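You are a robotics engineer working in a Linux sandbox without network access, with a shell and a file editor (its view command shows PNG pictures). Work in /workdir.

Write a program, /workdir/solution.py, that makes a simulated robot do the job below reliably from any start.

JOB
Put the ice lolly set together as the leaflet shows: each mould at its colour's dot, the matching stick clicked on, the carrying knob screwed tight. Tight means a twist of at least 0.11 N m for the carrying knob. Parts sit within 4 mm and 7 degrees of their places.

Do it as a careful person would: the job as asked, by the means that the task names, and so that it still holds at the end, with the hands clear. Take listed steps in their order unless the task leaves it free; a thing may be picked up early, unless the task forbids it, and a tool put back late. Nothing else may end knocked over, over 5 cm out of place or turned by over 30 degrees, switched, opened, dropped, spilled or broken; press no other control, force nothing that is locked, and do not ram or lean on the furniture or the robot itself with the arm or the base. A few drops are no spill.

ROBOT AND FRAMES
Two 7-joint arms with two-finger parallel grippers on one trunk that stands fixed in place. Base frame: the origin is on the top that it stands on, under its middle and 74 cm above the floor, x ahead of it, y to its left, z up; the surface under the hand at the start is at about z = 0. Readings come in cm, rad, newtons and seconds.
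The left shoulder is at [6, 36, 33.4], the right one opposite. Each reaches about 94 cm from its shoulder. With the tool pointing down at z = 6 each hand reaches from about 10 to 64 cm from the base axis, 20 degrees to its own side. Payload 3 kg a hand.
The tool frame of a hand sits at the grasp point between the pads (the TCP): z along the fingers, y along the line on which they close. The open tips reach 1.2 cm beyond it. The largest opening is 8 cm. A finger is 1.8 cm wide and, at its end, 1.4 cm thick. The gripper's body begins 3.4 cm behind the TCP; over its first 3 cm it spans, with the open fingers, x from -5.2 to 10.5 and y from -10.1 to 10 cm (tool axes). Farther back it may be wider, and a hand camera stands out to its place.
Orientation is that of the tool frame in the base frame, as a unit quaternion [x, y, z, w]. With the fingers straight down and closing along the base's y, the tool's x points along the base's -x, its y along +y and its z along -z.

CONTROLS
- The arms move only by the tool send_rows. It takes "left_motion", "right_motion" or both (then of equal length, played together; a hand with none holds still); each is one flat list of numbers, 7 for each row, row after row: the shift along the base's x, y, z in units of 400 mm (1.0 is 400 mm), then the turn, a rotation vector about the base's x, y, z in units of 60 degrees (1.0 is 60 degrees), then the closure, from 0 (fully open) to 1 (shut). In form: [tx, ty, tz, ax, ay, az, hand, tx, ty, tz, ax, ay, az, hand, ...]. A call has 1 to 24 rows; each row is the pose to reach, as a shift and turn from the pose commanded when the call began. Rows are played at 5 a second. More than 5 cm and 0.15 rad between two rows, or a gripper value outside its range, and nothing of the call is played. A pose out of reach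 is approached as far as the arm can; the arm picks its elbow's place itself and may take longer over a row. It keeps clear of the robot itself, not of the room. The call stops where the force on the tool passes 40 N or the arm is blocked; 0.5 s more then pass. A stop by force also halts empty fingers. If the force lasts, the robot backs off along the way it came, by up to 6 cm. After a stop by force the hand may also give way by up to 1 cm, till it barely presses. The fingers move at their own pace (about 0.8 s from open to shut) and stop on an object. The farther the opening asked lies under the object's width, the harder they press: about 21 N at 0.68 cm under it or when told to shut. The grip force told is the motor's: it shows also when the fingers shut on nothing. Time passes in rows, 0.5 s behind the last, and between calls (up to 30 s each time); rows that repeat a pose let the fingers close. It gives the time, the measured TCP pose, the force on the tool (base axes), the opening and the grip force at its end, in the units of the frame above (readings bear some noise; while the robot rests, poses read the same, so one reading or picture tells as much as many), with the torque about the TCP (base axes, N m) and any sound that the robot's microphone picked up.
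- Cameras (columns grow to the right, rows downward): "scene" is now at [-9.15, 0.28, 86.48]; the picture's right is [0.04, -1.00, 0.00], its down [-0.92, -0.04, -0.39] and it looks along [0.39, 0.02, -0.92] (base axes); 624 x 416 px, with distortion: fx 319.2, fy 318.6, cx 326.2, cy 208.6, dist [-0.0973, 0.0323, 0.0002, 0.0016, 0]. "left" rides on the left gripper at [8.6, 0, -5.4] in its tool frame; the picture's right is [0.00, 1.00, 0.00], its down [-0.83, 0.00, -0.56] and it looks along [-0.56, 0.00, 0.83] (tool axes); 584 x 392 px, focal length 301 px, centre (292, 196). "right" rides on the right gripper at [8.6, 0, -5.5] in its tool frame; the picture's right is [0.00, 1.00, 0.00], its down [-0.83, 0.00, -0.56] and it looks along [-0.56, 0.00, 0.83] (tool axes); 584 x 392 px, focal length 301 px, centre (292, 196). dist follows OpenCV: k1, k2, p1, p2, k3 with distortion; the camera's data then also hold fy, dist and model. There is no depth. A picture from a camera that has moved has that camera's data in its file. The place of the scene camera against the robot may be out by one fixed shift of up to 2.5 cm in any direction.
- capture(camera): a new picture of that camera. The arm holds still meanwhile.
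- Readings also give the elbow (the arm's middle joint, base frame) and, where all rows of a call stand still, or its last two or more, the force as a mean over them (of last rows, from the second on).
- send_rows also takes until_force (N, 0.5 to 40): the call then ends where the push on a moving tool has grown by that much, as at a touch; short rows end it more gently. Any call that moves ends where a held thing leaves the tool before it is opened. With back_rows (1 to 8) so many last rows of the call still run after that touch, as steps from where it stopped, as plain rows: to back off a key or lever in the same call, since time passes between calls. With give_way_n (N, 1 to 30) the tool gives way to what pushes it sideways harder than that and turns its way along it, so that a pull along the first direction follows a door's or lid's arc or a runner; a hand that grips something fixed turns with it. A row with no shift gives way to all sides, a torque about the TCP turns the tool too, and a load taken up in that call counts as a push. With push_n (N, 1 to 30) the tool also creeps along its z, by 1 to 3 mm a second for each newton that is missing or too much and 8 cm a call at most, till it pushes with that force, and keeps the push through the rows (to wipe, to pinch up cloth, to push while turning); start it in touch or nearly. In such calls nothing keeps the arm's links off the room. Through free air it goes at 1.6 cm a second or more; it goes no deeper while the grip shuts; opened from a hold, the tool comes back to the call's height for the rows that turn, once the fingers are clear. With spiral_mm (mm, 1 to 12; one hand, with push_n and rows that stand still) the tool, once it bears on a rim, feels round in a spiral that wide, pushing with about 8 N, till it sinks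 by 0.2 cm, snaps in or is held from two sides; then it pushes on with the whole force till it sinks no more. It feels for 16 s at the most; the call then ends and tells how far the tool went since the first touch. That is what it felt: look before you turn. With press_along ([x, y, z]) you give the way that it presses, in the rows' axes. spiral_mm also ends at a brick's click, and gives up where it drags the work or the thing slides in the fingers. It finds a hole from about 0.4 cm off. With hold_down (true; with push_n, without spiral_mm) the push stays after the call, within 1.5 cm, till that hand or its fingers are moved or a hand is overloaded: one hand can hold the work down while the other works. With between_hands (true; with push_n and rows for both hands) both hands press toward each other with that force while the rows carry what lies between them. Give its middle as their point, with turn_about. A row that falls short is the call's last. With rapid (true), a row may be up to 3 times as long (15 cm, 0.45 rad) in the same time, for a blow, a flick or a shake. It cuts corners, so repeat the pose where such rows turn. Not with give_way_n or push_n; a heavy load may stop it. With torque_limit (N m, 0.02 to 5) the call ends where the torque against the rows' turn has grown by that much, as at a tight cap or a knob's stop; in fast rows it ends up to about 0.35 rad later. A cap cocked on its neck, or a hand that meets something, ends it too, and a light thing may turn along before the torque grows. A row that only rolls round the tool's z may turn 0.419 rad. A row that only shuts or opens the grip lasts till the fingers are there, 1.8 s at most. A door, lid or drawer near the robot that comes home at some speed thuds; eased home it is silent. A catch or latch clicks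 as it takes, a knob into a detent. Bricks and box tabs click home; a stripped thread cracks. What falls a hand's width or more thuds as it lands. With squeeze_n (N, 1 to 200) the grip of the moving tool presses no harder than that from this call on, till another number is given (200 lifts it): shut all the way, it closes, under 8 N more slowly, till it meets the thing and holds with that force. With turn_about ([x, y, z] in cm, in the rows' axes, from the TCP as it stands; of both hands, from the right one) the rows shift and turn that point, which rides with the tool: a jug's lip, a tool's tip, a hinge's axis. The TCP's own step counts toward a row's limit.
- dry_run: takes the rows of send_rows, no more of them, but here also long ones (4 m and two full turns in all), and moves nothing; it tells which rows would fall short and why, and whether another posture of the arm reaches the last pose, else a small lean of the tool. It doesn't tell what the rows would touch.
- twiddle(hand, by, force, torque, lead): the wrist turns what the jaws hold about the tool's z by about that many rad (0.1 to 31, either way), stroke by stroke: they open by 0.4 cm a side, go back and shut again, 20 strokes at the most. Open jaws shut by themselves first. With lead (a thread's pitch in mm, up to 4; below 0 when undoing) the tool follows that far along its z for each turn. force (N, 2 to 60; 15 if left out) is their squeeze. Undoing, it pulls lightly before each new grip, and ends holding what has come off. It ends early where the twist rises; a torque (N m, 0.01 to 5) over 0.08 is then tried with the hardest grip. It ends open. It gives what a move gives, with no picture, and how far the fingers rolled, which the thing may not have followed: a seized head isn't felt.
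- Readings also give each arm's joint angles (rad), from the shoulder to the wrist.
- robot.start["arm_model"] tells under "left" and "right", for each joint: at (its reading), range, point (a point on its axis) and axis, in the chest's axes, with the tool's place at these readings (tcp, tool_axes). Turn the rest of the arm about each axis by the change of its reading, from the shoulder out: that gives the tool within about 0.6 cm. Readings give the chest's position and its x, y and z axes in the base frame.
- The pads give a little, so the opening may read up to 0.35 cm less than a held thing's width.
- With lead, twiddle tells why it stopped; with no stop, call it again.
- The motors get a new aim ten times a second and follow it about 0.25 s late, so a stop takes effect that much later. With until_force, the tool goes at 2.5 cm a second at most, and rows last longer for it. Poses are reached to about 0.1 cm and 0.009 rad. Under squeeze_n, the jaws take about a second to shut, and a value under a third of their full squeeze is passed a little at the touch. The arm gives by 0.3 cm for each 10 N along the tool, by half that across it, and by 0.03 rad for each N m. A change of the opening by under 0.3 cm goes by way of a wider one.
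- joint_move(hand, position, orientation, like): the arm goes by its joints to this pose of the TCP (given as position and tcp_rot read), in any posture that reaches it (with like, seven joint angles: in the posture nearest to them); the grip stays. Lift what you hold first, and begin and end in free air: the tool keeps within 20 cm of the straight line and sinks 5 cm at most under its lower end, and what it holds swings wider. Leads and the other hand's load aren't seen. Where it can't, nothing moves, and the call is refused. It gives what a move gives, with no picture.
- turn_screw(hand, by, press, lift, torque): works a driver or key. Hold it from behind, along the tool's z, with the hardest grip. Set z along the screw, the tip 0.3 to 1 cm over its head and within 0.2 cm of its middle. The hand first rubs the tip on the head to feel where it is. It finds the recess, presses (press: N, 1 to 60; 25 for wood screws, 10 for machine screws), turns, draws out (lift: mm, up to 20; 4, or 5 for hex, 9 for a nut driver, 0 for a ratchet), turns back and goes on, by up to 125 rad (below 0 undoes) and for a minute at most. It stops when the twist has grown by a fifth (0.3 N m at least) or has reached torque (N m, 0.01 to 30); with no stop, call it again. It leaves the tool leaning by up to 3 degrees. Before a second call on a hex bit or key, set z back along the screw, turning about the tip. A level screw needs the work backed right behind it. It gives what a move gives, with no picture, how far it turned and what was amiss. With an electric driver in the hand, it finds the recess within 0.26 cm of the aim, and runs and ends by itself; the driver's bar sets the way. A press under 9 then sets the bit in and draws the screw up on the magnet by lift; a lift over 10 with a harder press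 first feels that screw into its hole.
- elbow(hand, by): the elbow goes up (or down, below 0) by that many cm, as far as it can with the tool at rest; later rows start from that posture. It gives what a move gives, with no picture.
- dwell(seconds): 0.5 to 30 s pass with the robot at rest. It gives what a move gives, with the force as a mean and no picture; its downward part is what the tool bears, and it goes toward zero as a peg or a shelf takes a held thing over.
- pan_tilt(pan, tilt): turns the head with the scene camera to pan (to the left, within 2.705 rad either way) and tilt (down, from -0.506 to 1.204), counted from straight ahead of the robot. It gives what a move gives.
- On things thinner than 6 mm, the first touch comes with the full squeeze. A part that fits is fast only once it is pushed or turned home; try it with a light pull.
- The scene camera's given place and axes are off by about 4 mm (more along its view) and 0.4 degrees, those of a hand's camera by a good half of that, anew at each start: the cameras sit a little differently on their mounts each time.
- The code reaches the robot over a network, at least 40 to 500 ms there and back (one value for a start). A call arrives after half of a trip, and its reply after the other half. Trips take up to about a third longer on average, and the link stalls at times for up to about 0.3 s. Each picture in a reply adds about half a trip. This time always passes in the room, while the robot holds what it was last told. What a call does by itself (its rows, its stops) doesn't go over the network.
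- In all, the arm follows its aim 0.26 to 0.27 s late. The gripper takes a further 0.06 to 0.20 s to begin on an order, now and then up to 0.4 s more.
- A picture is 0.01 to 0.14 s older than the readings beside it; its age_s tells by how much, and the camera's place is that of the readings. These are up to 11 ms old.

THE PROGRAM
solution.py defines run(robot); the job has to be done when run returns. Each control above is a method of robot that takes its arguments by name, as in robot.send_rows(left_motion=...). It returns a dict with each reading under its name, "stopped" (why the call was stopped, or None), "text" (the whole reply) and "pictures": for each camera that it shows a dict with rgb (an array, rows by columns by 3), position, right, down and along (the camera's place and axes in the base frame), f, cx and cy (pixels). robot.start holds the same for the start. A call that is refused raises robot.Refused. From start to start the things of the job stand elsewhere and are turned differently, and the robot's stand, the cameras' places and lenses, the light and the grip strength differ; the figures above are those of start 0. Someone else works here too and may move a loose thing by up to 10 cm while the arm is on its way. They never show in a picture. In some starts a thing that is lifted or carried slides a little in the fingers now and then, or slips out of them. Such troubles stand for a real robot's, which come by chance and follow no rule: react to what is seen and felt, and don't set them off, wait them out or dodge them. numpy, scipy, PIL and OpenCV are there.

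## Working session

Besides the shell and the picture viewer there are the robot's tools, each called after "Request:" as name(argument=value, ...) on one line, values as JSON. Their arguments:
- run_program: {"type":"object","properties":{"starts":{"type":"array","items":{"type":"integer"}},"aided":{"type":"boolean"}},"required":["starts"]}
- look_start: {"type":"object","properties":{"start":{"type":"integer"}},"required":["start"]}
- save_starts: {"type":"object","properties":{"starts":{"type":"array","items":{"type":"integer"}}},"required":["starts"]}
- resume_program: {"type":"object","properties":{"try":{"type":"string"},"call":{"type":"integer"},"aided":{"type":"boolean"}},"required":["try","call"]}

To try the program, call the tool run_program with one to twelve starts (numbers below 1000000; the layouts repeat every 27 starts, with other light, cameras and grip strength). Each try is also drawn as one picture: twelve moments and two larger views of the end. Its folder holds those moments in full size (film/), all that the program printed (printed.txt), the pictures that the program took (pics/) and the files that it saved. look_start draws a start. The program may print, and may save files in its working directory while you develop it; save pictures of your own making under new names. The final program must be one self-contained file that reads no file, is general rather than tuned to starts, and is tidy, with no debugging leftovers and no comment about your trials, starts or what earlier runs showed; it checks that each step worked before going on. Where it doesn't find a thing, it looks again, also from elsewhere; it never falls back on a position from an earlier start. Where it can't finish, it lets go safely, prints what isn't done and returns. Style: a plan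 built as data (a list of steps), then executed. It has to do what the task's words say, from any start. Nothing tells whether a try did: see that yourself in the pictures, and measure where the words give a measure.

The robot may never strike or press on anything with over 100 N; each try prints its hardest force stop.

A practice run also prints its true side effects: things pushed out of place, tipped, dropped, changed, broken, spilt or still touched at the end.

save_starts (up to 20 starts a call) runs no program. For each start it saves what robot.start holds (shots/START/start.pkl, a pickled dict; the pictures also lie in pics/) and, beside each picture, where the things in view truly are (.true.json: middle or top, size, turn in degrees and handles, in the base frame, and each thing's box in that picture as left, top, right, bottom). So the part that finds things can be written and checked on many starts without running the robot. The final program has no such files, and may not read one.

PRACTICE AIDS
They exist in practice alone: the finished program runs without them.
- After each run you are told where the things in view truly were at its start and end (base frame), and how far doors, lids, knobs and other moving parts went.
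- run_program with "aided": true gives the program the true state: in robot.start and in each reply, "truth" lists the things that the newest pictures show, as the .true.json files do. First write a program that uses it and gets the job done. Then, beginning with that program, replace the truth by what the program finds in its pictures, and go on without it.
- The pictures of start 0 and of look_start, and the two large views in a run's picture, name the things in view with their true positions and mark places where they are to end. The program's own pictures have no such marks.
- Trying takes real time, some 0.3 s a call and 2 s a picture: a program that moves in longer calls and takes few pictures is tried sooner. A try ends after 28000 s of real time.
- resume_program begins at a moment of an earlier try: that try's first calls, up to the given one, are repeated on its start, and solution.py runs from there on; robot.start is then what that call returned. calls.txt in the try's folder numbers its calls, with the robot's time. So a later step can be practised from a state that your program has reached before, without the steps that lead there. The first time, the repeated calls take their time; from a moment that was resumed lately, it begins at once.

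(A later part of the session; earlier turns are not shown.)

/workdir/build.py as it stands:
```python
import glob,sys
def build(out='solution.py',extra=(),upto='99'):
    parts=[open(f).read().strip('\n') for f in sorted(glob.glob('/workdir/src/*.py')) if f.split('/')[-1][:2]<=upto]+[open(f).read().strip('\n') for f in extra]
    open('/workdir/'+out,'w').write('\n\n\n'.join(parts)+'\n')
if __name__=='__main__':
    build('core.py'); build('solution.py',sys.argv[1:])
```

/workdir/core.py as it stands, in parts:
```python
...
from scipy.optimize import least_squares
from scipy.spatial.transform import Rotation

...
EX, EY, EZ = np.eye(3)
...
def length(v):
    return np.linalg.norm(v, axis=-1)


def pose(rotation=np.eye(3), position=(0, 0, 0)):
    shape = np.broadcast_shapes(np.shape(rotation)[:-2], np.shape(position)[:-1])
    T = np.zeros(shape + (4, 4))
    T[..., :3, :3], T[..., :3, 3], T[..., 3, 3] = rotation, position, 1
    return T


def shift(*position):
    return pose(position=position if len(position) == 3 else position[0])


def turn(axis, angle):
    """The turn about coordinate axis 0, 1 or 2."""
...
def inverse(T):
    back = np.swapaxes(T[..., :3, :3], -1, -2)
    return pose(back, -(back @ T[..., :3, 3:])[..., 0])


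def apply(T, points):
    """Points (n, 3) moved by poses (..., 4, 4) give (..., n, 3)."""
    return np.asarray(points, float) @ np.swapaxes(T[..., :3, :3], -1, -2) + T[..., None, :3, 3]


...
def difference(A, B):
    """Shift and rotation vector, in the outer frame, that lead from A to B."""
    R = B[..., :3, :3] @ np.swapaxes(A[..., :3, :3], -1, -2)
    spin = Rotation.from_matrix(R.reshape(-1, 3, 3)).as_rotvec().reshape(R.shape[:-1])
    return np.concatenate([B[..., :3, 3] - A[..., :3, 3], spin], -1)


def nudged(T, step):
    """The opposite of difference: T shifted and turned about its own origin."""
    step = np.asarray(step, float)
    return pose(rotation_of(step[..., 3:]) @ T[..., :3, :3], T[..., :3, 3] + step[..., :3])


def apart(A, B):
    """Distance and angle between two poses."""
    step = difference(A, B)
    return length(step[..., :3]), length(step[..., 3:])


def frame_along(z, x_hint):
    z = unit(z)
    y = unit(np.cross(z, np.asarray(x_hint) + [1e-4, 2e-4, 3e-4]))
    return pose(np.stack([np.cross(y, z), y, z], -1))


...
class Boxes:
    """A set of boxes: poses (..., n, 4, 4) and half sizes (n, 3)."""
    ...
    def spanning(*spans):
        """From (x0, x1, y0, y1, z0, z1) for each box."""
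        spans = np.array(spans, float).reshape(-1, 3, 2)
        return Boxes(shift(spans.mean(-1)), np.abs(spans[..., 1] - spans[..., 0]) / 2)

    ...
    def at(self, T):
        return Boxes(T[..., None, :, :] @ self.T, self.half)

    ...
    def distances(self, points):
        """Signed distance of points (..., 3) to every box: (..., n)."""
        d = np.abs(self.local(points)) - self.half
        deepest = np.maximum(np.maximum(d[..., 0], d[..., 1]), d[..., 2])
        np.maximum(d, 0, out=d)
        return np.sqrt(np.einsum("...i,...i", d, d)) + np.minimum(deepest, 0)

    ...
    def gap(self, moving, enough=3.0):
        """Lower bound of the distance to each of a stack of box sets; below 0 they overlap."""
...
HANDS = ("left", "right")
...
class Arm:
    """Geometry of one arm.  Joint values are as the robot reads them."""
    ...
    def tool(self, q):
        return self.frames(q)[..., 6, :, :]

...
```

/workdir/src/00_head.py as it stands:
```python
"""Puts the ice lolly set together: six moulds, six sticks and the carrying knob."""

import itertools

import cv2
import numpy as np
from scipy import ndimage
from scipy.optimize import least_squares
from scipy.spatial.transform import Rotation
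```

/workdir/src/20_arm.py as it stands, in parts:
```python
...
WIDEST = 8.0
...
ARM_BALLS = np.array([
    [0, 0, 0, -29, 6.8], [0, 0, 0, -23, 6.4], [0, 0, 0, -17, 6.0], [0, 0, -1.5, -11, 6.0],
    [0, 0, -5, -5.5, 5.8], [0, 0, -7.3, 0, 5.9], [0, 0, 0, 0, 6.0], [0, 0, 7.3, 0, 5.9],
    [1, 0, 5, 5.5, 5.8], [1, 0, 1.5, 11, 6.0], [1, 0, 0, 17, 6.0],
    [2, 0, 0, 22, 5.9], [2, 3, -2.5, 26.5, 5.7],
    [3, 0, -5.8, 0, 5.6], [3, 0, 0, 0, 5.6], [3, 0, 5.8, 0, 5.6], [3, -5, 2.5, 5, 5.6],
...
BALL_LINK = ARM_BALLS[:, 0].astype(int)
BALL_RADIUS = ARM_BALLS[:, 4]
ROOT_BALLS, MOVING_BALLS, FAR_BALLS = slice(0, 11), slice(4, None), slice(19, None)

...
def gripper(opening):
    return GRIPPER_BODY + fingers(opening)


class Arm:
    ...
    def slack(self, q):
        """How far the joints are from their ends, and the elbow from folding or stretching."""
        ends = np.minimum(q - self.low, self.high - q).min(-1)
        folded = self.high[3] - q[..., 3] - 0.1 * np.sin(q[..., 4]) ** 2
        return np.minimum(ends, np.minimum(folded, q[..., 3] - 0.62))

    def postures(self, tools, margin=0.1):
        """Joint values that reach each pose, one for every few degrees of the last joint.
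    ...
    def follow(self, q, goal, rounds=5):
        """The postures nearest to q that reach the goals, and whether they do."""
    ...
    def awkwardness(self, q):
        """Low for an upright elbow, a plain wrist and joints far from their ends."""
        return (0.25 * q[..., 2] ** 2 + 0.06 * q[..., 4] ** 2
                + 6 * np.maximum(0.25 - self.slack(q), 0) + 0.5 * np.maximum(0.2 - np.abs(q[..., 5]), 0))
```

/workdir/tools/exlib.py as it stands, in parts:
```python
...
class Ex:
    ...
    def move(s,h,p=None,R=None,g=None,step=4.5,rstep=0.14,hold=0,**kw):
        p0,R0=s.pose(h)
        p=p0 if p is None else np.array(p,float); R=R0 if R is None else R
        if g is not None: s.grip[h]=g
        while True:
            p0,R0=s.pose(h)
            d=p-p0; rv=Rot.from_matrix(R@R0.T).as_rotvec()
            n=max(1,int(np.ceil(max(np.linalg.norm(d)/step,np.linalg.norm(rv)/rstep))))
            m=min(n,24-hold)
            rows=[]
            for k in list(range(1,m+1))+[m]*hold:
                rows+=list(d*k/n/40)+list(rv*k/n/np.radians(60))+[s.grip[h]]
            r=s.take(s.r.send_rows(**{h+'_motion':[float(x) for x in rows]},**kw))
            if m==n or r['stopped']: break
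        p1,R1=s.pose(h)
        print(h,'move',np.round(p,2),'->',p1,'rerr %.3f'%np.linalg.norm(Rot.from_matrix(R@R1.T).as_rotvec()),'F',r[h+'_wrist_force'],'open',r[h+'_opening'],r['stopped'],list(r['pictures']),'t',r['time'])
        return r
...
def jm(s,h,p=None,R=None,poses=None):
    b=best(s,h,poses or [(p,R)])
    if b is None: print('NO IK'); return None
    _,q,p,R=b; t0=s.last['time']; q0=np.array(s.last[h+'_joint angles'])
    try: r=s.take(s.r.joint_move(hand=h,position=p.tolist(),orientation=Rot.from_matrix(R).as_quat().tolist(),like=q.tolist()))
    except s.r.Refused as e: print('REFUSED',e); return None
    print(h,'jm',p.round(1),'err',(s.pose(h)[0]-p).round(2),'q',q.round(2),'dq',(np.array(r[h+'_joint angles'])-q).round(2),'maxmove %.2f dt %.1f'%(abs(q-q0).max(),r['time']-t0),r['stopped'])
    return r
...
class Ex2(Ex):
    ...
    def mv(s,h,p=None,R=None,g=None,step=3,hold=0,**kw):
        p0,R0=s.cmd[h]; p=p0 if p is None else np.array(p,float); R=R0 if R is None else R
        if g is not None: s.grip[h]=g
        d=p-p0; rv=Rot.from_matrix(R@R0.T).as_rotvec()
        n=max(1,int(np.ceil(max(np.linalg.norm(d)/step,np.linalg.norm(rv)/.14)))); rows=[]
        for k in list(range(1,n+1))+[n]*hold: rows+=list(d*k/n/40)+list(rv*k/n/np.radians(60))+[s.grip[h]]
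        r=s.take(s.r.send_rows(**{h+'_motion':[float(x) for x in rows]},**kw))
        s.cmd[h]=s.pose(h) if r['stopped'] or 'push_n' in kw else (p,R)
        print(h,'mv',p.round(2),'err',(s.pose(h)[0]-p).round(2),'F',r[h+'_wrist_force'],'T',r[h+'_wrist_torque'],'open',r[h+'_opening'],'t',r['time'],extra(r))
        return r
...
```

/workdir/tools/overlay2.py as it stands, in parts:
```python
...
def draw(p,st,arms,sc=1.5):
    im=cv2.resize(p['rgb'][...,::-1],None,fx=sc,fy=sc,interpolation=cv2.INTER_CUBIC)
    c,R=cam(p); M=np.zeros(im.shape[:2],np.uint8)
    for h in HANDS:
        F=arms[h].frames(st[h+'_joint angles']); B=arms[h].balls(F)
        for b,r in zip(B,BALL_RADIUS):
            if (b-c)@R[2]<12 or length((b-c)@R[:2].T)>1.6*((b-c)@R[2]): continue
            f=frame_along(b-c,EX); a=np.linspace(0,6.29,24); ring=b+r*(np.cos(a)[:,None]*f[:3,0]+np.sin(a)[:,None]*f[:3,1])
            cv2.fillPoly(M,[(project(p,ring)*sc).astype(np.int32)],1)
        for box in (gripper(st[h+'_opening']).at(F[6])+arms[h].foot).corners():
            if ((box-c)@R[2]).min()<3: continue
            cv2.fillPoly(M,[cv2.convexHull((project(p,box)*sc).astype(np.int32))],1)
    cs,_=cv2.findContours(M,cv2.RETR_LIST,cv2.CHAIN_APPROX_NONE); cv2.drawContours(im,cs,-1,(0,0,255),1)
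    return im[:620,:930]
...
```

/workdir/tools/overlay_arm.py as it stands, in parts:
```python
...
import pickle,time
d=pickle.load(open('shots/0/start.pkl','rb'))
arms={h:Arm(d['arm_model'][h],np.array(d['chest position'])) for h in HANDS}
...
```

View /workdir/view/a.png

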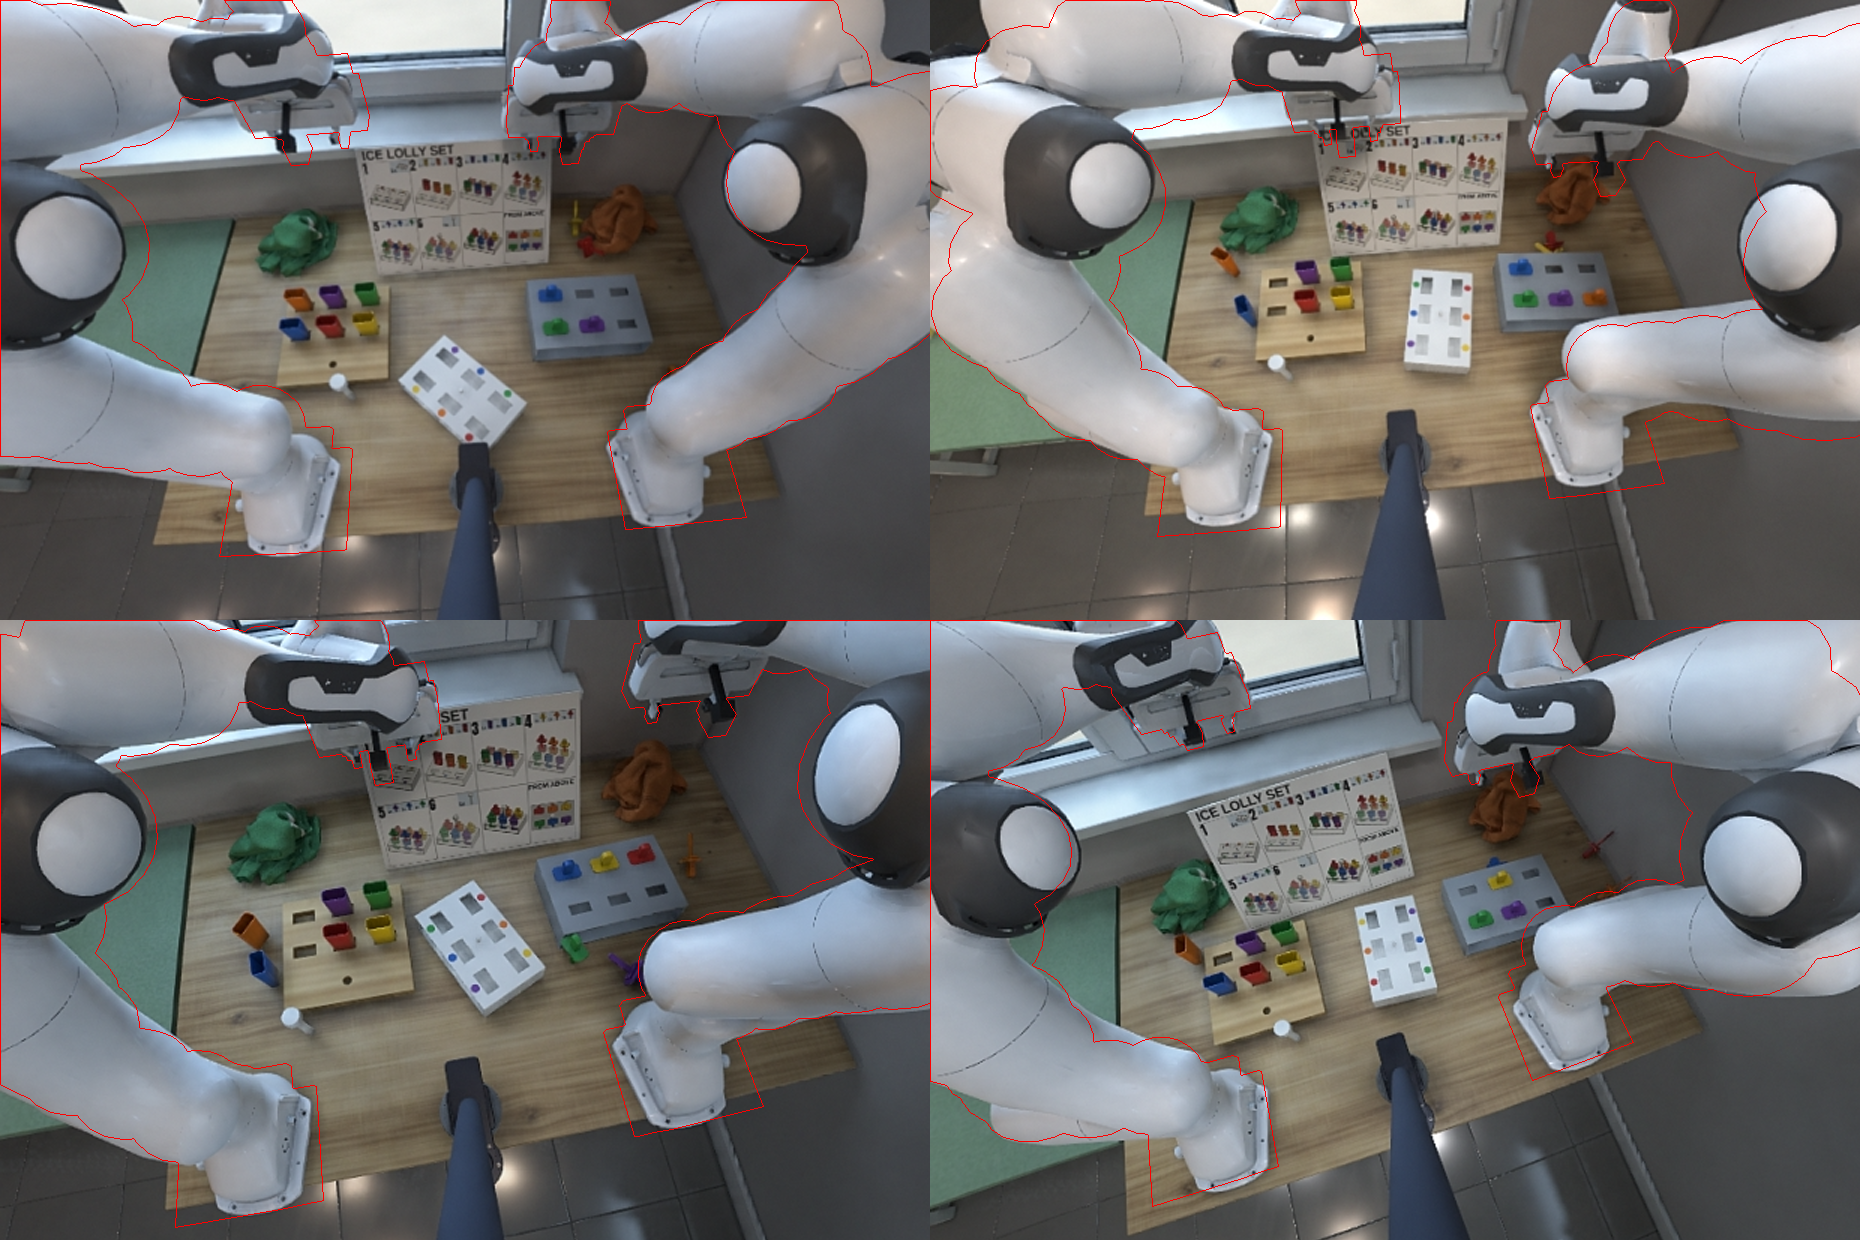

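```bash
cd /workdir && cat > /tmp/chk.py <<'E'
import sys; sys.path[:0]=['/workdir','/workdir/tools']
from core import *
import pickle,json
for s in range(27):
    d=pickle.load(open(f'shots/{s}/start.pkl','rb'))
    o=[]
    for h in HANDS:
        A=Arm(d['arm_model'][h],np.array(d['chest position']))
        T=pose(Rotation.from_quat(d[h+'_tcp_rot']).as_matrix(),d[h+'_position'])
        p=d['pictures'][h]; C=pose(np.array([p['right'],p['down'],p['along']]).T,p['position'])
        M=inverse(T)@C
        o+=[np.round(difference(A.tool(np.array(d[h+'_joint angles'])),T)[:3],2),np.round(T[:3,3]),np.round(M[:3,3],2),np.round(M[:3,2],3),p['f']]
    t=json.load(open(f'shots/{s}/pics/000_scene.true.json')); t=t if isinstance(t,list) else t['things']
    print(s,*o,[ (x['centre'][:2],x['yaw']) for x in t if 'leaflet' in x['name']])
print([(x['name'],x['size']) for x in t])
E
python /tmp/chk.py
```

```text
0 [ 0.01 -0.04  0.02] [46. 29. 32.] [ 8.57  0.1  -5.55] [-0.563  0.001  0.826] 301.3 [ 0.04 -0.01  0.02] [ 59. -16.  28.] [ 8.61  0.03 -5.44] [-0.563  0.002  0.826] 301.3 [([59.6, 11.9], -89.0)]
1 [0.05 0.04 0.06] [58. 27. 35.] [ 8.57  0.08 -5.56] [-0.562  0.     0.827] 301.3 [0.02 0.01 0.01] [ 60. -19.  30.] [ 8.61  0.03 -5.41] [-0.562  0.001  0.827] 301.3 [([60.8, 0.3], -89.0)]
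2 [-0.02 -0.09 -0.02] [51. 32. 33.] [ 8.51 -0.03 -5.51] [-0.563 -0.001  0.827] 301.3 [ 0.02  0.04 -0.02] [48. -8. 27.] [ 8.49 -0.02 -5.43] [-0.562 -0.001  0.827] 301.3 [([53.4, -0.7], -89.0)]
3 [ 0.01 -0.08  0.03] [48. 23. 30.] [ 8.6  -0.08 -5.54] [-0.563 -0.     0.827] 301.3 [ 0.04 -0.01 -0.  ] [ 50. -23.  32.] [ 8.57 -0.06 -5.43] [-0.562 -0.     0.827] 301.3 [([61.0, 5.7], -89.0)]
4 [ 0.01 -0.02  0.06] [58. 38. 34.] [ 8.67  0.   -5.49] [-0.563 -0.     0.827] 301.3 [-0.02 -0.    0.01] [ 63. -15.  35.] [ 8.6   0.01 -5.41] [-0.563 -0.     0.826] 301.3 [([58.4, 10.8], -88.0)]
5 [-0.02  0.02  0.  ] [58. 28. 29.] [ 8.56 -0.07 -5.53] [-0.562  0.002  0.827] 301.3 [-0.05 -0.   -0.01] [ 49. -25.  36.] [ 8.52 -0.05 -5.43] [-0.563  0.002  0.827] 301.3 [([61.3, -5.4], -91.0)]
6 [ 0.01  0.01 -0.04] [60.  6. 30.] [ 8.51 -0.08 -5.53] [-0.561  0.001  0.828] 301.3 [ 0.01  0.   -0.05] [ 47. -38.  29.] [ 8.51 -0.01 -5.42] [-0.561  0.001  0.828] 301.3 [([58.5, -7.3], -91.0)]
7 [-0.02 -0.    0.02] [51. 35. 26.] [ 8.55 -0.08 -5.53] [-0.563 -0.     0.826] 301.3 [-0.    0.01  0.03] [ 64. -16.  29.] [ 8.52 -0.02 -5.41] [-0.563 -0.001  0.826] 301.3 []
8 [ 0.01  0.   -0.05] [58.  9. 28.] [ 8.51  0.05 -5.5 ] [-0.563  0.001  0.826] 301.3 [0.01 0.04 0.  ] [ 46. -25.  30.] [ 8.53  0.06 -5.4 ] [-0.563 -0.     0.826] 301.3 [([61.0, -7.8], -87.0)]
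9 [ 0.    0.01 -0.02] [52. 27. 35.] [ 8.48  0.04 -5.53] [-0.561  0.     0.828] 301.3 [ 0.05 -0.02  0.03] [ 54. -27.  34.] [ 8.55  0.07 -5.4 ] [-0.561  0.     0.828] 301.3 [([60.0, -5.5], -96.0)]
10 [-0.04  0.04 -0.  ] [60. 28. 28.] [ 8.57  0.06 -5.51] [-0.562  0.     0.827] 301.3 [-0.03  0.01  0.06] [ 59. -25.  34.] [ 8.54  0.05 -5.44] [-0.563 -0.002  0.827] 301.3 []
11 [-0.   -0.05  0.04] [50. 17. 30.] [ 8.47 -0.03 -5.54] [-0.562  0.     0.827] 301.3 [0.01 0.09 0.04] [ 56. -20.  26.] [ 8.51 -0.01 -5.43] [-0.563  0.     0.826] 301.3 [([60.8, 1.4], -91.0)]
12 [-0.03  0.1  -0.08] [51. 19. 30.] [ 8.66 -0.04 -5.51] [-0.562  0.001  0.827] 301.3 [-0.05  0.03 -0.03] [ 64. -25.  34.] [ 8.59 -0.05 -5.45] [-0.562  0.001  0.827] 301.3 [([58.6, -0.5], -91.0)]
13 [ 0.03 -0.02  0.03] [56. 26. 32.] [ 8.64  0.07 -5.54] [-0.562  0.     0.827] 301.3 [ 0.03 -0.    0.03] [ 69. -36.  24.] [ 8.62  0.02 -5.42] [-0.562  0.     0.827] 301.3 []
14 [-0.01  0.04  0.02] [58.  4. 26.] [ 8.62  0.02 -5.5 ] [-0.561 -0.     0.828] 301.3 [ 0.01  0.13 -0.01] [ 51. -45.  33.] [ 8.61  0.01 -5.42] [-0.561  0.     0.828] 301.3 [([60.6, -11.8], -90.0)]
15 [-0.03 -0.02  0.02] [51. 18. 31.] [ 8.46  0.04 -5.52] [-0.563 -0.002  0.827] 301.3 [-0.    0.01 -0.01] [ 53. -31.  36.] [ 8.51  0.05 -5.43] [-0.563 -0.002  0.827] 301.3 [([61.5, 6.9], -89.0)]
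16 [ 0.05 -0.06  0.06] [53. 18. 26.] [ 8.62 -0.03 -5.51] [-0.564  0.     0.826] 301.3 [0.03 0.02 0.06] [ 57. -40.  31.] [ 8.59 -0.05 -5.4 ] [-0.563  0.     0.826] 301.3 [([55.5, -0.5], -91.0)]
17 [0.04 0.13 0.05] [68. 17. 35.] [ 8.64 -0.02 -5.5 ] [-0.562  0.001  0.827] 301.3 [-0.    0.03 -0.06] [ 44. -35.  30.] [ 8.6  -0.01 -5.43] [-0.562  0.001  0.827] 301.3 []
18 [-0.   -0.11 -0.  ] [60. 20. 37.] [ 8.64 -0.03 -5.52] [-0.563 -0.001  0.826] 301.3 [ 0.04 -0.08  0.01] [ 59. -26.  29.] [ 8.6  -0.02 -5.43] [-0.563 -0.001  0.826] 301.3 [([60.5, -1.5], -92.0)]
19 [0.02 0.01 0.02] [47. 20. 32.] [ 8.54 -0.07 -5.51] [-0.562  0.001  0.827] 301.3 [0.03 0.   0.04] [ 57. -36.  24.] [ 8.52 -0.02 -5.42] [-0.563  0.001  0.826] 301.3 [([54.3, 9.8], -89.0)]
20 [-0.03  0.05 -0.04] [50. 20. 33.] [ 8.48 -0.01 -5.49] [-0.563  0.001  0.827] 301.3 [ 0.04 -0.04 -0.02] [ 51. -14.  30.] [ 8.51  0.01 -5.43] [-0.563  0.001  0.827] 301.3 [([54.8, 3.4], -90.0)]
21 [-0.01  0.05  0.03] [57. 27. 34.] [ 8.51 -0.09 -5.55] [-0.562  0.     0.827] 301.3 [0.01 0.04 0.01] [ 50. -28.  34.] [ 8.51 -0.04 -5.42] [-0.562  0.     0.827] 301.3 []
22 [-0.03  0.05  0.03] [56. 17. 34.] [ 8.62 -0.08 -5.54] [-0.562  0.002  0.827] 301.3 [0.01 0.04 0.01] [ 60. -29.  32.] [ 8.6  -0.07 -5.44] [-0.562  0.002  0.827] 301.3 [([56.2, 4.3], -89.0)]
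23 [-0.06 -0.04 -0.06] [57.  9. 27.] [ 8.64 -0.06 -5.58] [-0.562 -0.     0.827] 301.3 [-0.   -0.   -0.07] [ 51. -37.  31.] [ 8.6  -0.06 -5.42] [-0.562 -0.     0.827] 301.3 [([60.0, -8.8], -92.0)]
24 [0.02 0.04 0.04] [55. 12. 26.] [ 8.48  0.04 -5.55] [-0.561 -0.     0.828] 301.3 [-0.04  0.12 -0.04] [ 57. -28.  31.] [ 8.53  0.04 -5.42] [-0.561 -0.     0.828] 301.3 [([61.6, 0.4], -91.0)]
25 [ 0.04 -0.01  0.06] [56.  4. 33.] [ 8.56  0.1  -5.46] [-0.562 -0.     0.827] 301.3 [0.06 0.02 0.06] [ 51. -34.  26.] [ 8.61  0.03 -5.42] [-0.562  0.001  0.827] 301.3 [([61.4, -10.5], -90.0)]
26 [-0.01  0.05 -0.06] [54. 15. 33.] [ 8.45 -0.04 -5.54] [-0.562  0.     0.827] 301.3 [-0.02  0.05  0.01] [ 51. -30.  28.] [ 8.48  0.01 -5.4 ] [-0.562  0.     0.827] 301.3 [([60.7, 0.1], -91.0)]Traceback (most recent call last):
  File "/tmp/chk.py", line 15, in <module>
    print([(x['name'],x['size']) for x in t])
                      ~^^^^^^^^
KeyError: 'size'
```

```bash
cd /workdir && cat > /tmp/chk.py <<'E'
import sys; sys.path[:0]=['/workdir','/workdir/tools']
from core import *
import pickle,json
for r in ['003_start0','004_start0','006_start4']:
  for l in pickle.load(open(f'runs/{r}/log.pkl','rb')):
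    if 'pose' not in l: continue
    p=l['pic']; C=pose(np.array([p['right'],p['down'],p['along']]).T,p['position']); T=pose(l['pose'][1],l['pose'][0]); M=inverse(T)@C
    print(r,l['cam'],M[:3,3].round(2),M[:3,2].round(3),M[:3,0].round(3), T[:3,0].round(1))
t=json.load(open(f'shots/0/pics/000_scene.true.json')); t=t if isinstance(t,list) else t['things']
for x in t: print(x)
E
python /tmp/chk.py
```

```text
003_start0 left [ 8.56  0.12 -5.54] [-0.561 -0.001  0.828] [0.    1.    0.002] [-1. -0. -0.]
003_start0 left [ 8.6   0.07 -5.5 ] [-0.565  0.002  0.825] [ 0.001  1.    -0.002] [-1.  -0.  -0.2]
003_start0 left [ 8.56  0.11 -5.52] [-0.564 -0.     0.826] [-0.001  1.    -0.001] [-1.   0.  -0.3]
003_start0 left [ 8.6   0.07 -5.5 ] [-0.563  0.001  0.826] [ 0.001  1.    -0.   ] [-0.8  0.   0.6]
003_start0 left [ 8.57  0.06 -5.51] [-0.563  0.     0.827] [ 0.  1. -0.] [-1.  0. -0.]
003_start0 left [ 8.63  0.07 -5.51] [-0.564  0.001  0.826] [ 0.001  1.    -0.001] [-0.9  0.3  0.3]
003_start0 left [ 8.6   0.05 -5.49] [-0.562  0.001  0.827] [0.002 1.    0.   ] [-0.8 -0.   0.6]
003_start0 left [ 8.56  0.05 -5.52] [-0.563  0.001  0.827] [ 0.001  1.    -0.   ] [-1.  0.  0.]
003_start0 left [ 8.6   0.08 -5.54] [-0.562  0.003  0.827] [ 0.001  1.    -0.002] [-1. -0. -0.]
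003_start0 left [ 8.62  0.05 -5.49] [-0.564  0.001  0.826] [0.002 1.    0.   ] [-0.9  0.   0.5]
003_start0 left [ 8.63  0.01 -5.54] [-0.562  0.003  0.827] [ 0.001  1.    -0.002] [-0.2  1.  -0.1]
003_start0 right [ 8.59  0.02 -5.4 ] [-0.563  0.001  0.826] [ 0.001  1.    -0.001] [-0.8 -0.   0.6]
003_start0 right [ 8.62  0.01 -5.44] [-0.563  0.003  0.826] [ 0.002  1.    -0.002] [-1.  0. -0.]
003_start0 right [ 8.6   0.06 -5.43] [-0.564  0.002  0.826] [ 0.003  1.    -0.   ] [-1.  -0.   0.3]
003_start0 right [ 8.61  0.04 -5.39] [-0.564  0.002  0.826] [-0.001  1.    -0.003] [-1.  -0.   0.2]
003_start0 right [ 8.55  0.06 -5.43] [-0.564 -0.     0.826] [-0.001  1.    -0.001] [-0.4 -0.9  0.3]
003_start0 right [ 8.5   0.06 -5.45] [-0.562 -0.001  0.827] [0.001 1.    0.002] [-0.4 -0.9  0.3]
003_start0 right [ 8.53  0.06 -5.45] [-0.564 -0.     0.826] [0. 1. 0.] [-0.3 -0.9  0.3]
004_start0 left [ 8.67  0.01 -5.52] [-0.561  0.002  0.828] [ 0.001  1.    -0.002] [-0.1  1.  -0. ]
004_start0 left [ 8.63 -0.01 -5.51] [-0.561  0.001  0.828] [ 0.001  1.    -0.001] [-0.1  1.   0. ]
004_start0 right [ 8.61  0.01 -5.43] [-0.562  0.002  0.827] [ 0.002  1.    -0.001] [-1. -0. -0.]
004_start0 right [ 8.61 -0.   -5.42] [-0.562  0.002  0.827] [ 0.002  1.    -0.001] [-1. -0. -0.]
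004_start0 right [ 8.61 -0.   -5.42] [-0.562  0.002  0.827] [ 0.002  1.    -0.001] [-1. -0. -0.]
004_start0 right [ 8.61 -0.   -5.42] [-0.562  0.002  0.827] [ 0.002  1.    -0.001] [-1. -0. -0.]
004_start0 right [ 8.61 -0.   -5.42] [-0.562  0.002  0.827] [ 0.002  1.    -0.001] [-1. -0. -0.]
004_start0 left [ 8.63 -0.04 -5.52] [-0.562  0.001  0.827] [ 0.001  1.    -0.   ] [0.3 1.  0. ]
004_start0 left [ 8.65 -0.04 -5.54] [-0.561  0.001  0.828] [ 0.001  1.    -0.   ] [0.3 1.  0. ]
004_start0 left [ 8.67 -0.03 -5.53] [-0.561  0.     0.828] [ 0.  1. -0.] [0.3 1.  0. ]
004_start0 right [ 8.51  0.03 -5.43] [-0.563  0.001  0.827] [ 0.001  1.    -0.   ] [-0. -1. -0.]
004_start0 left [ 8.57  0.08 -5.53] [-0.564  0.001  0.826] [ 0.001  1.    -0.001] [-1. -0. -0.]
004_start0 left [ 8.57  0.08 -5.53] [-0.564  0.001  0.826] [ 0.001  1.    -0.001] [-1. -0. -0.]
004_start0 left [ 8.57  0.08 -5.53] [-0.564  0.001  0.826] [ 0.001  1.    -0.001] [-1. -0. -0.]
004_start0 right [ 8.54  0.07 -5.41] [-0.564  0.     0.826] [0.001 1.    0.001] [-0.3 -1.  -0. ]
004_start0 right [ 8.53  0.08 -5.45] [-0.562 -0.001  0.827] [0.001 1.    0.002] [-0.3 -1.   0. ]
004_start0 right [ 8.52  0.04 -5.41] [-0.564  0.001  0.826] [0.002 1.    0.   ] [-0.3 -1.   0. ]
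004_start0 right [ 8.53  0.05 -5.41] [-0.563  0.002  0.827] [ 0.002  1.    -0.001] [-0.3 -1.   0. ]
006_start4 right [ 8.63 -0.02 -5.39] [-0.564  0.001  0.825] [ 0.     1.    -0.001] [-0.7 -0.4  0.6]
006_start4 right [ 8.62  0.06 -5.43] [-0.562 -0.001  0.827] [0.    1.    0.001] [-0.9 -0.4  0.1]
006_start4 right [ 8.59 -0.01 -5.42] [-0.562 -0.     0.827] [0.    1.    0.001] [-0.7 -0.7  0.2]
006_start4 right [ 8.59 -0.09 -5.45] [-0.563  0.001  0.826] [ 0.     1.    -0.001] [-0.7  0.4  0.6]
006_start4 right [ 8.6  -0.02 -5.42] [-0.563 -0.001  0.827] [-0.001  1.     0.001] [-1.  -0.   0.1]
006_start4 right [ 8.57  0.03 -5.42] [-0.563 -0.003  0.826] [-0.002  1.     0.002] [-0.4 -0.9  0.1]
{'name': 'lolly rack', 'centre': [32.5, 6.2, 3.2], 'size': [22.6, 13.6, 6.3], 'yaw': 73.0, 'tilt': 0, 'foot_top_z': [0.0, 6.3], 'box': [262, 155, 353, 226]}
{'name': 'red lolly mould', 'centre': [33.8, 33.6, 4.5], 'size': [4.6, 2.6, 8.0], 'yaw': -86.0, 'tilt': 0, 'foot_top_z': [0.5, 8.5], 'box': [201, 168, 224, 187]}
{'name': 'orange lolly mould', 'centre': [40.7, 41.9, 4.5], 'size': [4.6, 2.6, 8.0], 'yaw': -86.0, 'tilt': 0, 'foot_top_z': [0.5, 8.5], 'box': [178, 147, 202, 166]}
{'name': 'yellow lolly mould', 'centre': [34.3, 25.8, 4.5], 'size': [4.6, 2.6, 8.0], 'yaw': -86.0, 'tilt': 0, 'foot_top_z': [0.5, 8.5], 'box': [229, 167, 251, 186]}
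{'name': 'green lolly mould', 'centre': [41.8, 26.4, 4.5], 'size': [4.6, 2.6, 8.0], 'yaw': -86.0, 'tilt': 0, 'foot_top_z': [0.5, 8.5], 'box': [231, 145, 252, 164]}
{'name': 'blue lolly mould', 'centre': [35.5, 52.8, 4.0], 'size': [4.6, 2.6, 8.0], 'yaw': 26.0, 'tilt': 0, 'foot_top_z': [0.0, 8.0], 'box': [142, 158, 164, 185]}
{'name': 'purple lolly mould', 'centre': [41.2, 34.1, 4.5], 'size': [4.6, 2.6, 8.0], 'yaw': -86.0, 'tilt': 0, 'foot_top_z': [0.5, 8.5], 'box': [205, 146, 227, 165]}
{'name': 'red lolly stick', 'centre': [43.6, -50.2, 1.9], 'size': [5.4, 3.2, 9.4], 'yaw': -127.0, 'tilt': 106, 'foot_top_z': [-1.0, 4.8], 'box': [482, 154, 504, 180]}
{'name': 'orange lolly stick', 'centre': [19.4, -39.7, 3.0], 'size': [5.4, 3.2, 9.4], 'yaw': 179.0, 'tilt': 119, 'foot_top_z': [-1.7, 7.6], 'box': [464, 222, 479, 250]}
{'name': 'yellow lolly stick', 'centre': [38.5, -21.5, 5.9], 'size': [5.4, 3.2, 9.4], 'yaw': -90.0, 'tilt': 0, 'foot_top_z': [1.2, 10.6], 'box': [397, 159, 416, 174]}
{'name': 'green lolly stick', 'centre': [22.7, -28.2, 3.0], 'size': [5.4, 3.2, 9.4], 'yaw': 89.0, 'tilt': 119, 'foot_top_z': [-1.7, 7.6], 'box': [414, 218, 448, 234]}
{'name': 'blue lolly stick', 'centre': [38.5, -13.7, 5.9], 'size': [5.4, 3.2, 9.4], 'yaw': -90.0, 'tilt': 0, 'foot_top_z': [1.2, 10.6], 'box': [370, 158, 389, 172]}
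{'name': 'purple lolly stick', 'centre': [15.1, -24.8, 3.0], 'size': [5.4, 3.2, 9.4], 'yaw': 28.0, 'tilt': 120, 'foot_top_z': [-1.7, 7.7], 'box': [413, 236, 431, 269]}
{'name': 'carrying knob', 'centre': [20.6, 36.4, 5.2], 'size': [3.2, 3.2, 10.3], 'yaw': -113.0, 'tilt': 0, 'foot_top_z': [0.0, 10.3], 'box': [182, 208, 204, 229]}
{'name': 'orange t-shirt', 'centre': [61.8, -35.3, 3.6], 'corners': [[52.7, -30.3, 2.0], [60.6, -46.4, 1.2], [70.3, -40.0, 1.1], [61.9, -25.9, 1.3]], 'top_z': 12.6, 'box': [410, 83, 474, 140]}
{'name': 'lolly leaflet', 'centre': [59.6, 11.9, 13.3], 'size': [42.0, 19.3, 26.5], 'yaw': -89.0, 'tilt': 0, 'foot_top_z': [0.0, 26.5], 'box': [217, 39, 370, 145]}
```

```bash
cd /workdir && cat > src/30_space.py <<'E'
# ----------------------------------------------------------------------------
# Finding a way.
# ----------------------------------------------------------------------------

TRAVEL_MARGIN = 2.0


class Space:
    """What one arm, with the boxes that its tool carries, has to keep clear of."""

    def __init__(self, arm, carried, solids, balls=np.zeros((0, 3))):
        self.arm, self.carried, self.solids, self.balls = arm, carried, solids, balls

    def clearance(self, q):
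        """The least distance for each posture; the arm's own parts may come closer than the rest."""
        frames = self.arm.frames(q)
        tool, balls = frames[:, 6], self.arm.balls(frames)
        moving, radius = balls[:, MOVING_BALLS], BALL_RADIUS[MOVING_BALLS, None]
        gaps = [self.solids.distances(moving) - radius,
                self.solids.gap(self.carried.at(tool)),
                self.arm.foot.gap(self.carried.at(tool)) + 1.0,
                length(balls[:, FAR_BALLS, None] - balls[:, None, ROOT_BALLS])
                - BALL_RADIUS[FAR_BALLS, None] - BALL_RADIUS[ROOT_BALLS] + 1.5,
                self.carried.distances(apply(inverse(tool), balls[:, INNER_BALLS]))
                - BALL_RADIUS[INNER_BALLS, None] + 1.0]
        if len(self.balls):
            others = BALL_RADIUS[:len(self.balls)]
            gaps += [length(moving[:, :, None] - self.balls) - radius - others - 1.0,
                     self.carried.distances(apply(inverse(tool), self.balls)) - others[:, None]]
        return np.min([gap.reshape(len(q), -1).min(1) for gap in gaps], 0)

    def between(self, a, b):
        """Postures on the straight way from a to b, about 2 cm apart."""
        tools = self.arm.frames(np.linspace(a, b, 5))
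        distance, angle = apart(tools[:-1], tools[1:])
        return np.linspace(a, b, 3 + int((distance + 11 * angle).sum(0).max() / 2))

    def raised(self, q):
        """Postures like q with the tool lifted or drawn back."""
        tool = self.arm.tool(q)
        goals = [shift(0, 0, up) @ tool @ shift(0, 0, -back)
                 for up, back in ((0, 5), (6, 0), (0, 12), (14, 0), (26, 0))]
        return self.arm.follow(np.tile(q, (len(goals), 1)), np.array(goals), rounds=4)[0]

    def route(self, start, goal, dice, barred=()):
        """Postures to go through, each on a straight way from the one before, or None."""
        ends = np.array([start, goal])
        at_ends, end_tools = self.clearance(ends), self.arm.tool(ends)

        def free(q, growth):
            distance, angle = apart(self.arm.tool(q)[:, None], end_tools)
            needed = (at_ends - 0.15 + growth * (distance + 5 * angle)).min(1)
            near_barred = [np.abs(q - other).max(1) < 0.12 for other in barred]
            return ((self.clearance(q) > np.minimum(needed, TRAVEL_MARGIN))
                    & (self.arm.slack(q) > min(0.05, self.arm.slack(ends).min() - 0.02))
                    & ~np.any(near_barred, 0))

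        if free(self.between(start, goal), 0.2).all():
            return [goal]
        ups = np.concatenate([self.raised(start), self.raised(goal), self.raised(ends.mean(0))])
        for count, spread, growth in ((0, 0, 0.2), (60, 0.3, 0.1), (200, 0.6, 0.05), (300, 1.0, 0.0)):
            a, b = (ups[dice.integers(len(ups), size=count)] for _ in range(2))
            nodes = np.concatenate([ups, a + (b - a) * dice.random((count, 1))
                                    + spread * dice.normal(size=(count, 7))])
            nodes = np.concatenate([ends, nodes[free(nodes, growth)][:90]])
            way = self.shortest(nodes, lambda q: free(q, growth).all())
            if way is not None:
                return way
        return None

    def shortest(self, nodes, passes, tries=150):
        """The shortest way from the first node to the second; only promising legs are tested."""
        cost = np.abs(nodes[:, None] - nodes).max(-1) + 0.3 * length(nodes[:, None] - nodes) + 0.7
        passed = set()
        for _ in range(tries):
            before = dijkstra(cost, indices=0, return_predecessors=True)[1]
            if before[1] < 0:
                return None
            way = [1]
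            while way[0]:
                way.insert(0, before[way[0]])
            for i, j in zip(way, way[1:]):
                if (i, j) not in passed and not passes(self.between(nodes[i], nodes[j])):
                    cost[i, j] = cost[j, i] = np.inf
                    break
                passed.add((i, j))
            else:
                return list(nodes[way[1:]])
        return None

    def legs(self, a, b):
        """The straight way from a to b, cut into legs on which the tool strays little."""
        path = self.arm.tool(np.linspace(a, b, 15))[:, :3, 3]
        stray = length(path - np.linspace(path[0], path[-1], 15)).max()
        sink = min(path[0, 2], path[-1, 2]) - path[:, 2].min()
        if stray < 15 and sink < 3:
            return [b]
        return self.legs(a, (a + b) / 2) + self.legs((a + b) / 2, b)
E
python - <<'E'
s=open('/workdir/src/20_arm.py').read()
s=s.replace("ROOT_BALLS, MOVING_BALLS, FAR_BALLS = slice(0, 11), slice(4, None), slice(19, None)","ROOT_BALLS, INNER_BALLS = slice(0, 10), slice(0, 23)\nMOVING_BALLS, FAR_BALLS = slice(4, None), slice(22, None)")
open('/workdir/src/20_arm.py','w').write(s)
s=open('/workdir/src/00_head.py').read()
s=s.replace("from scipy.spatial","from scipy.sparse.csgraph import dijkstra\nfrom scipy.spatial")
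open('/workdir/src/00_head.py','w').write(s)
E
python build.py; cat > /tmp/t.py <<'E'
import sys; sys.path[:0]=['/workdir','/workdir/tools']
from core import *
import pickle,time
d=pickle.load(open('shots/0/start.pkl','rb'))
A=Arm(d['arm_model']['right'],np.array(d['chest position']))
q=np.array(d['right_joint angles'])
sp=Space(A,gripper(8),Boxes.spanning((-100,100,-100,100,-10,0),(-15,8,-6.5,6.5,0,100),(-100,100,-100,-55,0,200),(30,40,-5,5,0,35)))
print(sp.clearance(q[None]))
F=A.frames(q); B=A.balls(F)
print((gripper(8).distances(apply(inverse(F[6]),B)).min(-1)-BALL_RADIUS).round(1))
Q,i=A.postures(np.array([shift(35,20,15)@turn(1,np.pi)])); c=sp.clearance(Q); g=Q[np.argmin(A.awkwardness(Q)+(c<1.5)*9)]
t=time.time(); w=sp.route(q,g,np.random.default_rng(0)); print(time.time()-t,np.round(w,2))
t=time.time(); sp.clearance(np.tile(q,(100,1))); print(time.time()-t)
# SAT test against sampling
rng=np.random.default_rng(1); worst=0;bad=0
for k in range(300):
    a=Boxes(pose(Rotation.random(random_state=k).as_matrix(),rng.normal(size=3)*2)[None],rng.random((1,3))*3+.1)
    b=Boxes(pose(Rotation.random(random_state=k+999).as_matrix(),rng.normal(size=3)*2)[None],rng.random((1,3))*3+.1)
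    P=rng.uniform(-1,1,(20000,3)); ax=rng.integers(3,size=20000); P[np.arange(20000),ax]=np.sign(P[np.arange(20000),ax]); P=np.concatenate([P,np.clip(P*3,-1,1)])
    dd=a.distances(apply(b.T[0],P*b.half)).min(); g=a.gap(b.at(np.eye(4)[None]))[0]
    if g>dd+0.05 and dd>0: bad+=1
    if (g>0)!=(dd>0) and abs(dd)>.1: bad+=1
print(bad)
E
python /tmp/t.py
```

```text
[6.1006588]
[46.7 44.2 42.2 40.8 40.8 41.  39.4 39.1 38.7 38.8 39.9 41.3 40.6 39.1
 38.3 38.4 33.8 28.5 23.3 20.3 17.6 14.   9.5  3.4  1.8  1.3 -0.   5.2
  0.1 -3.9]
0.12899470329284668 [[ 1.15  0.22 -0.07  1.58  0.02  1.34  1.08]
 [ 1.14  0.47 -0.05  1.9   0.03  0.76  1.07]]
0.009365081787109375
0
```

```bash
cd /workdir && python - <<'E'
s=open('src/30_space.py').read()
old=s[s.index('        gaps = [self.solids.distances(moving)'):s.index('        return np.min([gap.reshape')]
new='''        own = [self.arm.foot.gap(self.carried.at(tool)),
               length(balls[:, FAR_BALLS, None] - balls[:, None, ROOT_BALLS])
               - BALL_RADIUS[FAR_BALLS, None] - BALL_RADIUS[ROOT_BALLS],
               self.carried.distances(apply(inverse(tool), balls[:, INNER_BALLS]))
               - BALL_RADIUS[INNER_BALLS, None]]
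        gaps = [self.solids.distances(moving) - radius - ELBOW_PLAY,
                self.solids.gap(self.carried.at(tool))] + [2 * gap for gap in own]
        if len(self.balls):
            others = BALL_RADIUS[:len(self.balls)]
            gaps += [length(moving[:, :, None] - self.balls) - radius - others - ELBOW_PLAY,
                     self.carried.distances(apply(inverse(tool), self.balls)) - others[:, None]]
'''
s=s.replace(old,new).replace("TRAVEL_MARGIN = 2.0\n","TRAVEL_MARGIN = 2.0\nELBOW_PLAY = 1.0\n")
s=s.replace("the arm's own parts may come closer than the rest.","distances to the arm itself count double.")
open('src/30_space.py','w').write(s)
E
cat > src/60_robot.py <<'E'
# ----------------------------------------------------------------------------
# Driving the robot.
# ----------------------------------------------------------------------------

RESTING = np.array([0.0, -0.25, 0.0, 1.55, 0.0, 1.45, 0.0])
PICTURE_DOWN = np.array([-0.8264, 0, -0.5631])
CAMERA_MOUNT = pose(np.stack([EY, PICTURE_DOWN, np.cross(EY, PICTURE_DOWN)], -1), (8.6, 0, -5.45))


class Trouble(Exception):
    """Something went other than planned."""


class Hand:
    """One arm with its gripper and camera, as last read."""

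    def __init__(self, name, start):
        self.name = name
        self.arm = Arm(start["arm_model"][name], np.array(start["chest position"]))
        self.read(start)
        self.aim = self.tool
        self.closure = 0.0
        self.load = None
        self.held = np.eye(4)
        self.barred = []

    def read(self, reply):
        self.q = np.array(reply[self.name + "_joint angles"])
        self.tool = pose(Rotation.from_quat(reply[self.name + "_tcp_rot"]).as_matrix(),
                         reply[self.name + "_position"])
        self.opening = reply[self.name + "_opening"]
        self.force = np.array(reply[self.name + "_wrist_force"])
        self.torque = np.array(reply[self.name + "_wrist_torque"])

    def carried(self):
        """The gripper and its load, in the tool's frame."""
        boxes = gripper(self.opening)
        return boxes + self.load.shape.boxes.at(self.held) if self.load else boxes

    def balls(self):
        return self.arm.balls(self.arm.frames(self.q))

    def outline(self):
        """The arm and gripper as boxes, for telling what they hide."""
        frames = self.arm.frames(self.q)
        links = Boxes(frames[BALL_LINK] @ shift(ARM_BALLS[:, 1:4]), np.outer(BALL_RADIUS, [0.9] * 3))
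        return links + self.arm.foot + gripper(self.opening).at(self.tool)


class Robot:
    """Moves the two hands clear of what the scene holds."""

    def __init__(self, link, scene):
        self.link, self.scene = link, scene
        self.hands = [Hand(name, link.start) for name in HANDS]
        self.dice = np.random.default_rng(0)

    def other(self, hand):
        return self.hands[hand is self.hands[0]]

    def call(self, control, **arguments):
        reply = getattr(self.link, control)(**arguments)
        for hand in self.hands:
            hand.read(reply)
        return reply

    def space(self, hand, carried=None, without=(), alone=False):
        """The hand's space now or, if alone, with the other arm out of the way."""
        other = self.other(hand)
        solids = self.scene.solids(without) + other.arm.foot
        carried = hand.carried() if carried is None else carried
        if alone:
            return Space(hand.arm, carried, solids, other.arm.balls(other.arm.frames(RESTING))[ROOT_BALLS])
        return Space(hand.arm, carried, solids + other.carried().at(other.tool), other.balls())

    def travel(self, hand, goal, tool=None):
        """Goes through free air to a posture; tool is the exact pose wanted there."""
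        for _ in range(4):
            space = self.space(hand)
            way = space.route(hand.q, goal, self.dice, hand.barred)
            if way is None:
                break
            legs = [q for a, b in zip([hand.q] + way, way) for q in space.legs(a, b)]
            tools = [hand.arm.tool(q) for q in legs]
            tools[-1] = tools[-1] if tool is None else tool
            if all(self.swing(hand, q, T) for q, T in zip(legs, tools)):
                return
            if np.abs(hand.barred[-1] - goal).max() < 0.12:
                break
        raise Trouble(f"no way for the {hand.name} arm")

    def swing(self, hand, q, tool):
        try:
            reply = self.call("joint_move", hand=hand.name, position=tool[:3, 3].tolist(), like=q.tolist(),
                              orientation=Rotation.from_matrix(tool[:3, :3]).as_quat().tolist())
        except self.link.Refused:
            hand.barred.append(q)
            return False
        hand.aim = hand.tool if reply["stopped"] else tool
        if reply["stopped"]:
            raise Trouble(f"the {hand.name} arm was stopped: {reply['stopped']}")
        return True

    def rest(self, hand):
        if np.abs(hand.q - RESTING)[:6].max() > 0.15:
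            self.travel(hand, np.append(RESTING[:6], np.clip(hand.q[6], -1, 1)))

    def rows(self, hand, poses, **options):
        """Plays poses as rows."""
        steps = difference(hand.aim, np.array(poses)) / np.repeat([40.0, np.pi / 3], 3)
        rows = np.column_stack([steps, np.full(len(steps), hand.closure)])
        reply = self.call("send_rows", **{hand.name + "_motion": rows.ravel().tolist()}, **options)
        hand.aim = hand.tool if reply["stopped"] or "push_n" in options else poses[-1]
        return reply

    def glide(self, hand, goal, step=2.0, settle=0, **options):
        """Moves the tool in a straight line; gives the reason if it was stopped."""
        move = difference(hand.aim, goal)
        count = int(max(length(move[:3]) / step, length(move[3:]) / 0.1)) + 1
        poses = list(nudged(hand.aim, np.linspace(0, 1, count + 1)[1:, None] * move))
        poses += poses[-1:] * settle
        for first in range(0, len(poses), 24):
            reply = self.rows(hand, poses[first:first + 24], **options)
            if reply["stopped"]:
                break
        return reply

    def jaws(self, hand, opening, **options):
        hand.closure = float(np.clip(1 - opening / WIDEST, 0, 1))
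        return self.rows(hand, [hand.aim], **options)

    def outlooks(self, hand, eyes, target, rolls=12):
        """Free postures that put the camera at one of the eyes, looking at the target.

        Gives the postures, what each costs, and the number of its eye.
        """
        cameras = frame_along(np.asarray(target) - eyes, EY)[:, None] @ turn(2, np.arange(rolls) * 2 * np.pi / rolls)
        cameras[..., :3, 3] = eyes[:, None]
        tools = cameras.reshape(-1, 4, 4) @ inverse(CAMERA_MOUNT)
        space = self.space(hand, alone=True)
        fitting = np.flatnonzero(space.solids.gap(space.carried.at(tools)) > TRAVEL_MARGIN)
        q, index = hand.arm.postures(tools[fitting], margin=0.15)
        cost = hand.arm.awkwardness(q) + 0.25 * length(q - hand.q)
        return q, cost, fitting[index] // rolls

    def cheapest(self, hand, space, q, cost, margin=TRAVEL_MARGIN):
        """The number of the cheapest posture that is free, or None."""
        order = np.argsort(cost)
        for batch in np.array_split(order, len(order) // 150 + 1)[:20]:
            if len(batch):
                free = space.clearance(q[batch]) > margin
                for other in hand.barred:
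                    free &= np.abs(q[batch] - other).max(1) > 0.2
                if free.any():
                    return batch[free.argmax()]
        return None
E
cat > /tmp/survey0.py <<'E'
import pickle
class Scene0:
    def __init__(s):
        s.b=Boxes.spanning((-100,100,-100,100,-10,0),(-16,8,-6.5,6.5,0,100),(-100,100,-100,-54,0,200),(64,100,-100,100,0,200),(16,100,-100,100,0,27))
    def solids(s,without=()): return s.b
LOG=[]
def shot(R,cam,tag=''):
    r=R.link.capture(camera=cam)
    LOG.append(dict(cam=cam,tag=tag,pic=r['pictures'][cam],truth=r.get('truth'),q={h.name:h.q for h in R.hands},tool={h.name:h.tool for h in R.hands},opening={h.name:h.opening for h in R.hands}))
    pickle.dump(LOG,open('log.pkl','wb'))
def look(R,h,eye,target,tag='',rolls=12):
    eyes=np.array(eye,float)+np.array([[0,0,0],[4,0,0],[-4,0,0],[0,4,0],[0,-4,0],[0,0,4]])
    q,c,i=R.outlooks(h,eyes,target); k=R.cheapest(h,R.space(h),q,c+0.1*(i>0))
    if k is None: print('none',tag); return
    try: R.travel(h,q[k])
    except Trouble as e: print(e); return
    print(h.name,tag,q[k].round(2),(h.q-q[k]).round(2)); shot(R,h.name,tag)
def run(robot):
    R=Robot(robot,Scene0()); L,Rt=R.hands
    for h in R.hands:
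        up=shift(0,0,max(0,36-h.tool[2,3]))@h.tool; R.glide(h,up,4)
        if up[0,3]>52: R.glide(h,shift(52-up[0,3],0,2)@up,4)
        R.rest(h)
    shot(R,'scene','rest')
    look(R,Rt,(35,-25,42),(0,0,15),'pole')
    look(R,Rt,(15,-25,60),(-4,0,40),'pole')
    look(R,Rt,(45,-15,50),(6,36,50),'left arm')
    look(R,Rt,(45,-15,60),(25,36,70),'left arm')
    look(R,Rt,(40,-35,42),(70,-15,15),'sill')
    R.rest(Rt)
    look(R,L,(35,25,42),(0,0,15),'pole')
    look(R,L,(10,22,45),(0,0,10),'pole')
    look(R,L,(45,15,50),(6,-36,50),'right arm')
    look(R,L,(45,15,60),(25,-36,70),'right arm')
    look(R,L,(40,45,42),(70,15,15),'sill')
    R.rest(L)
E
python build.py /tmp/survey0.py
```

```text
(no output)
```

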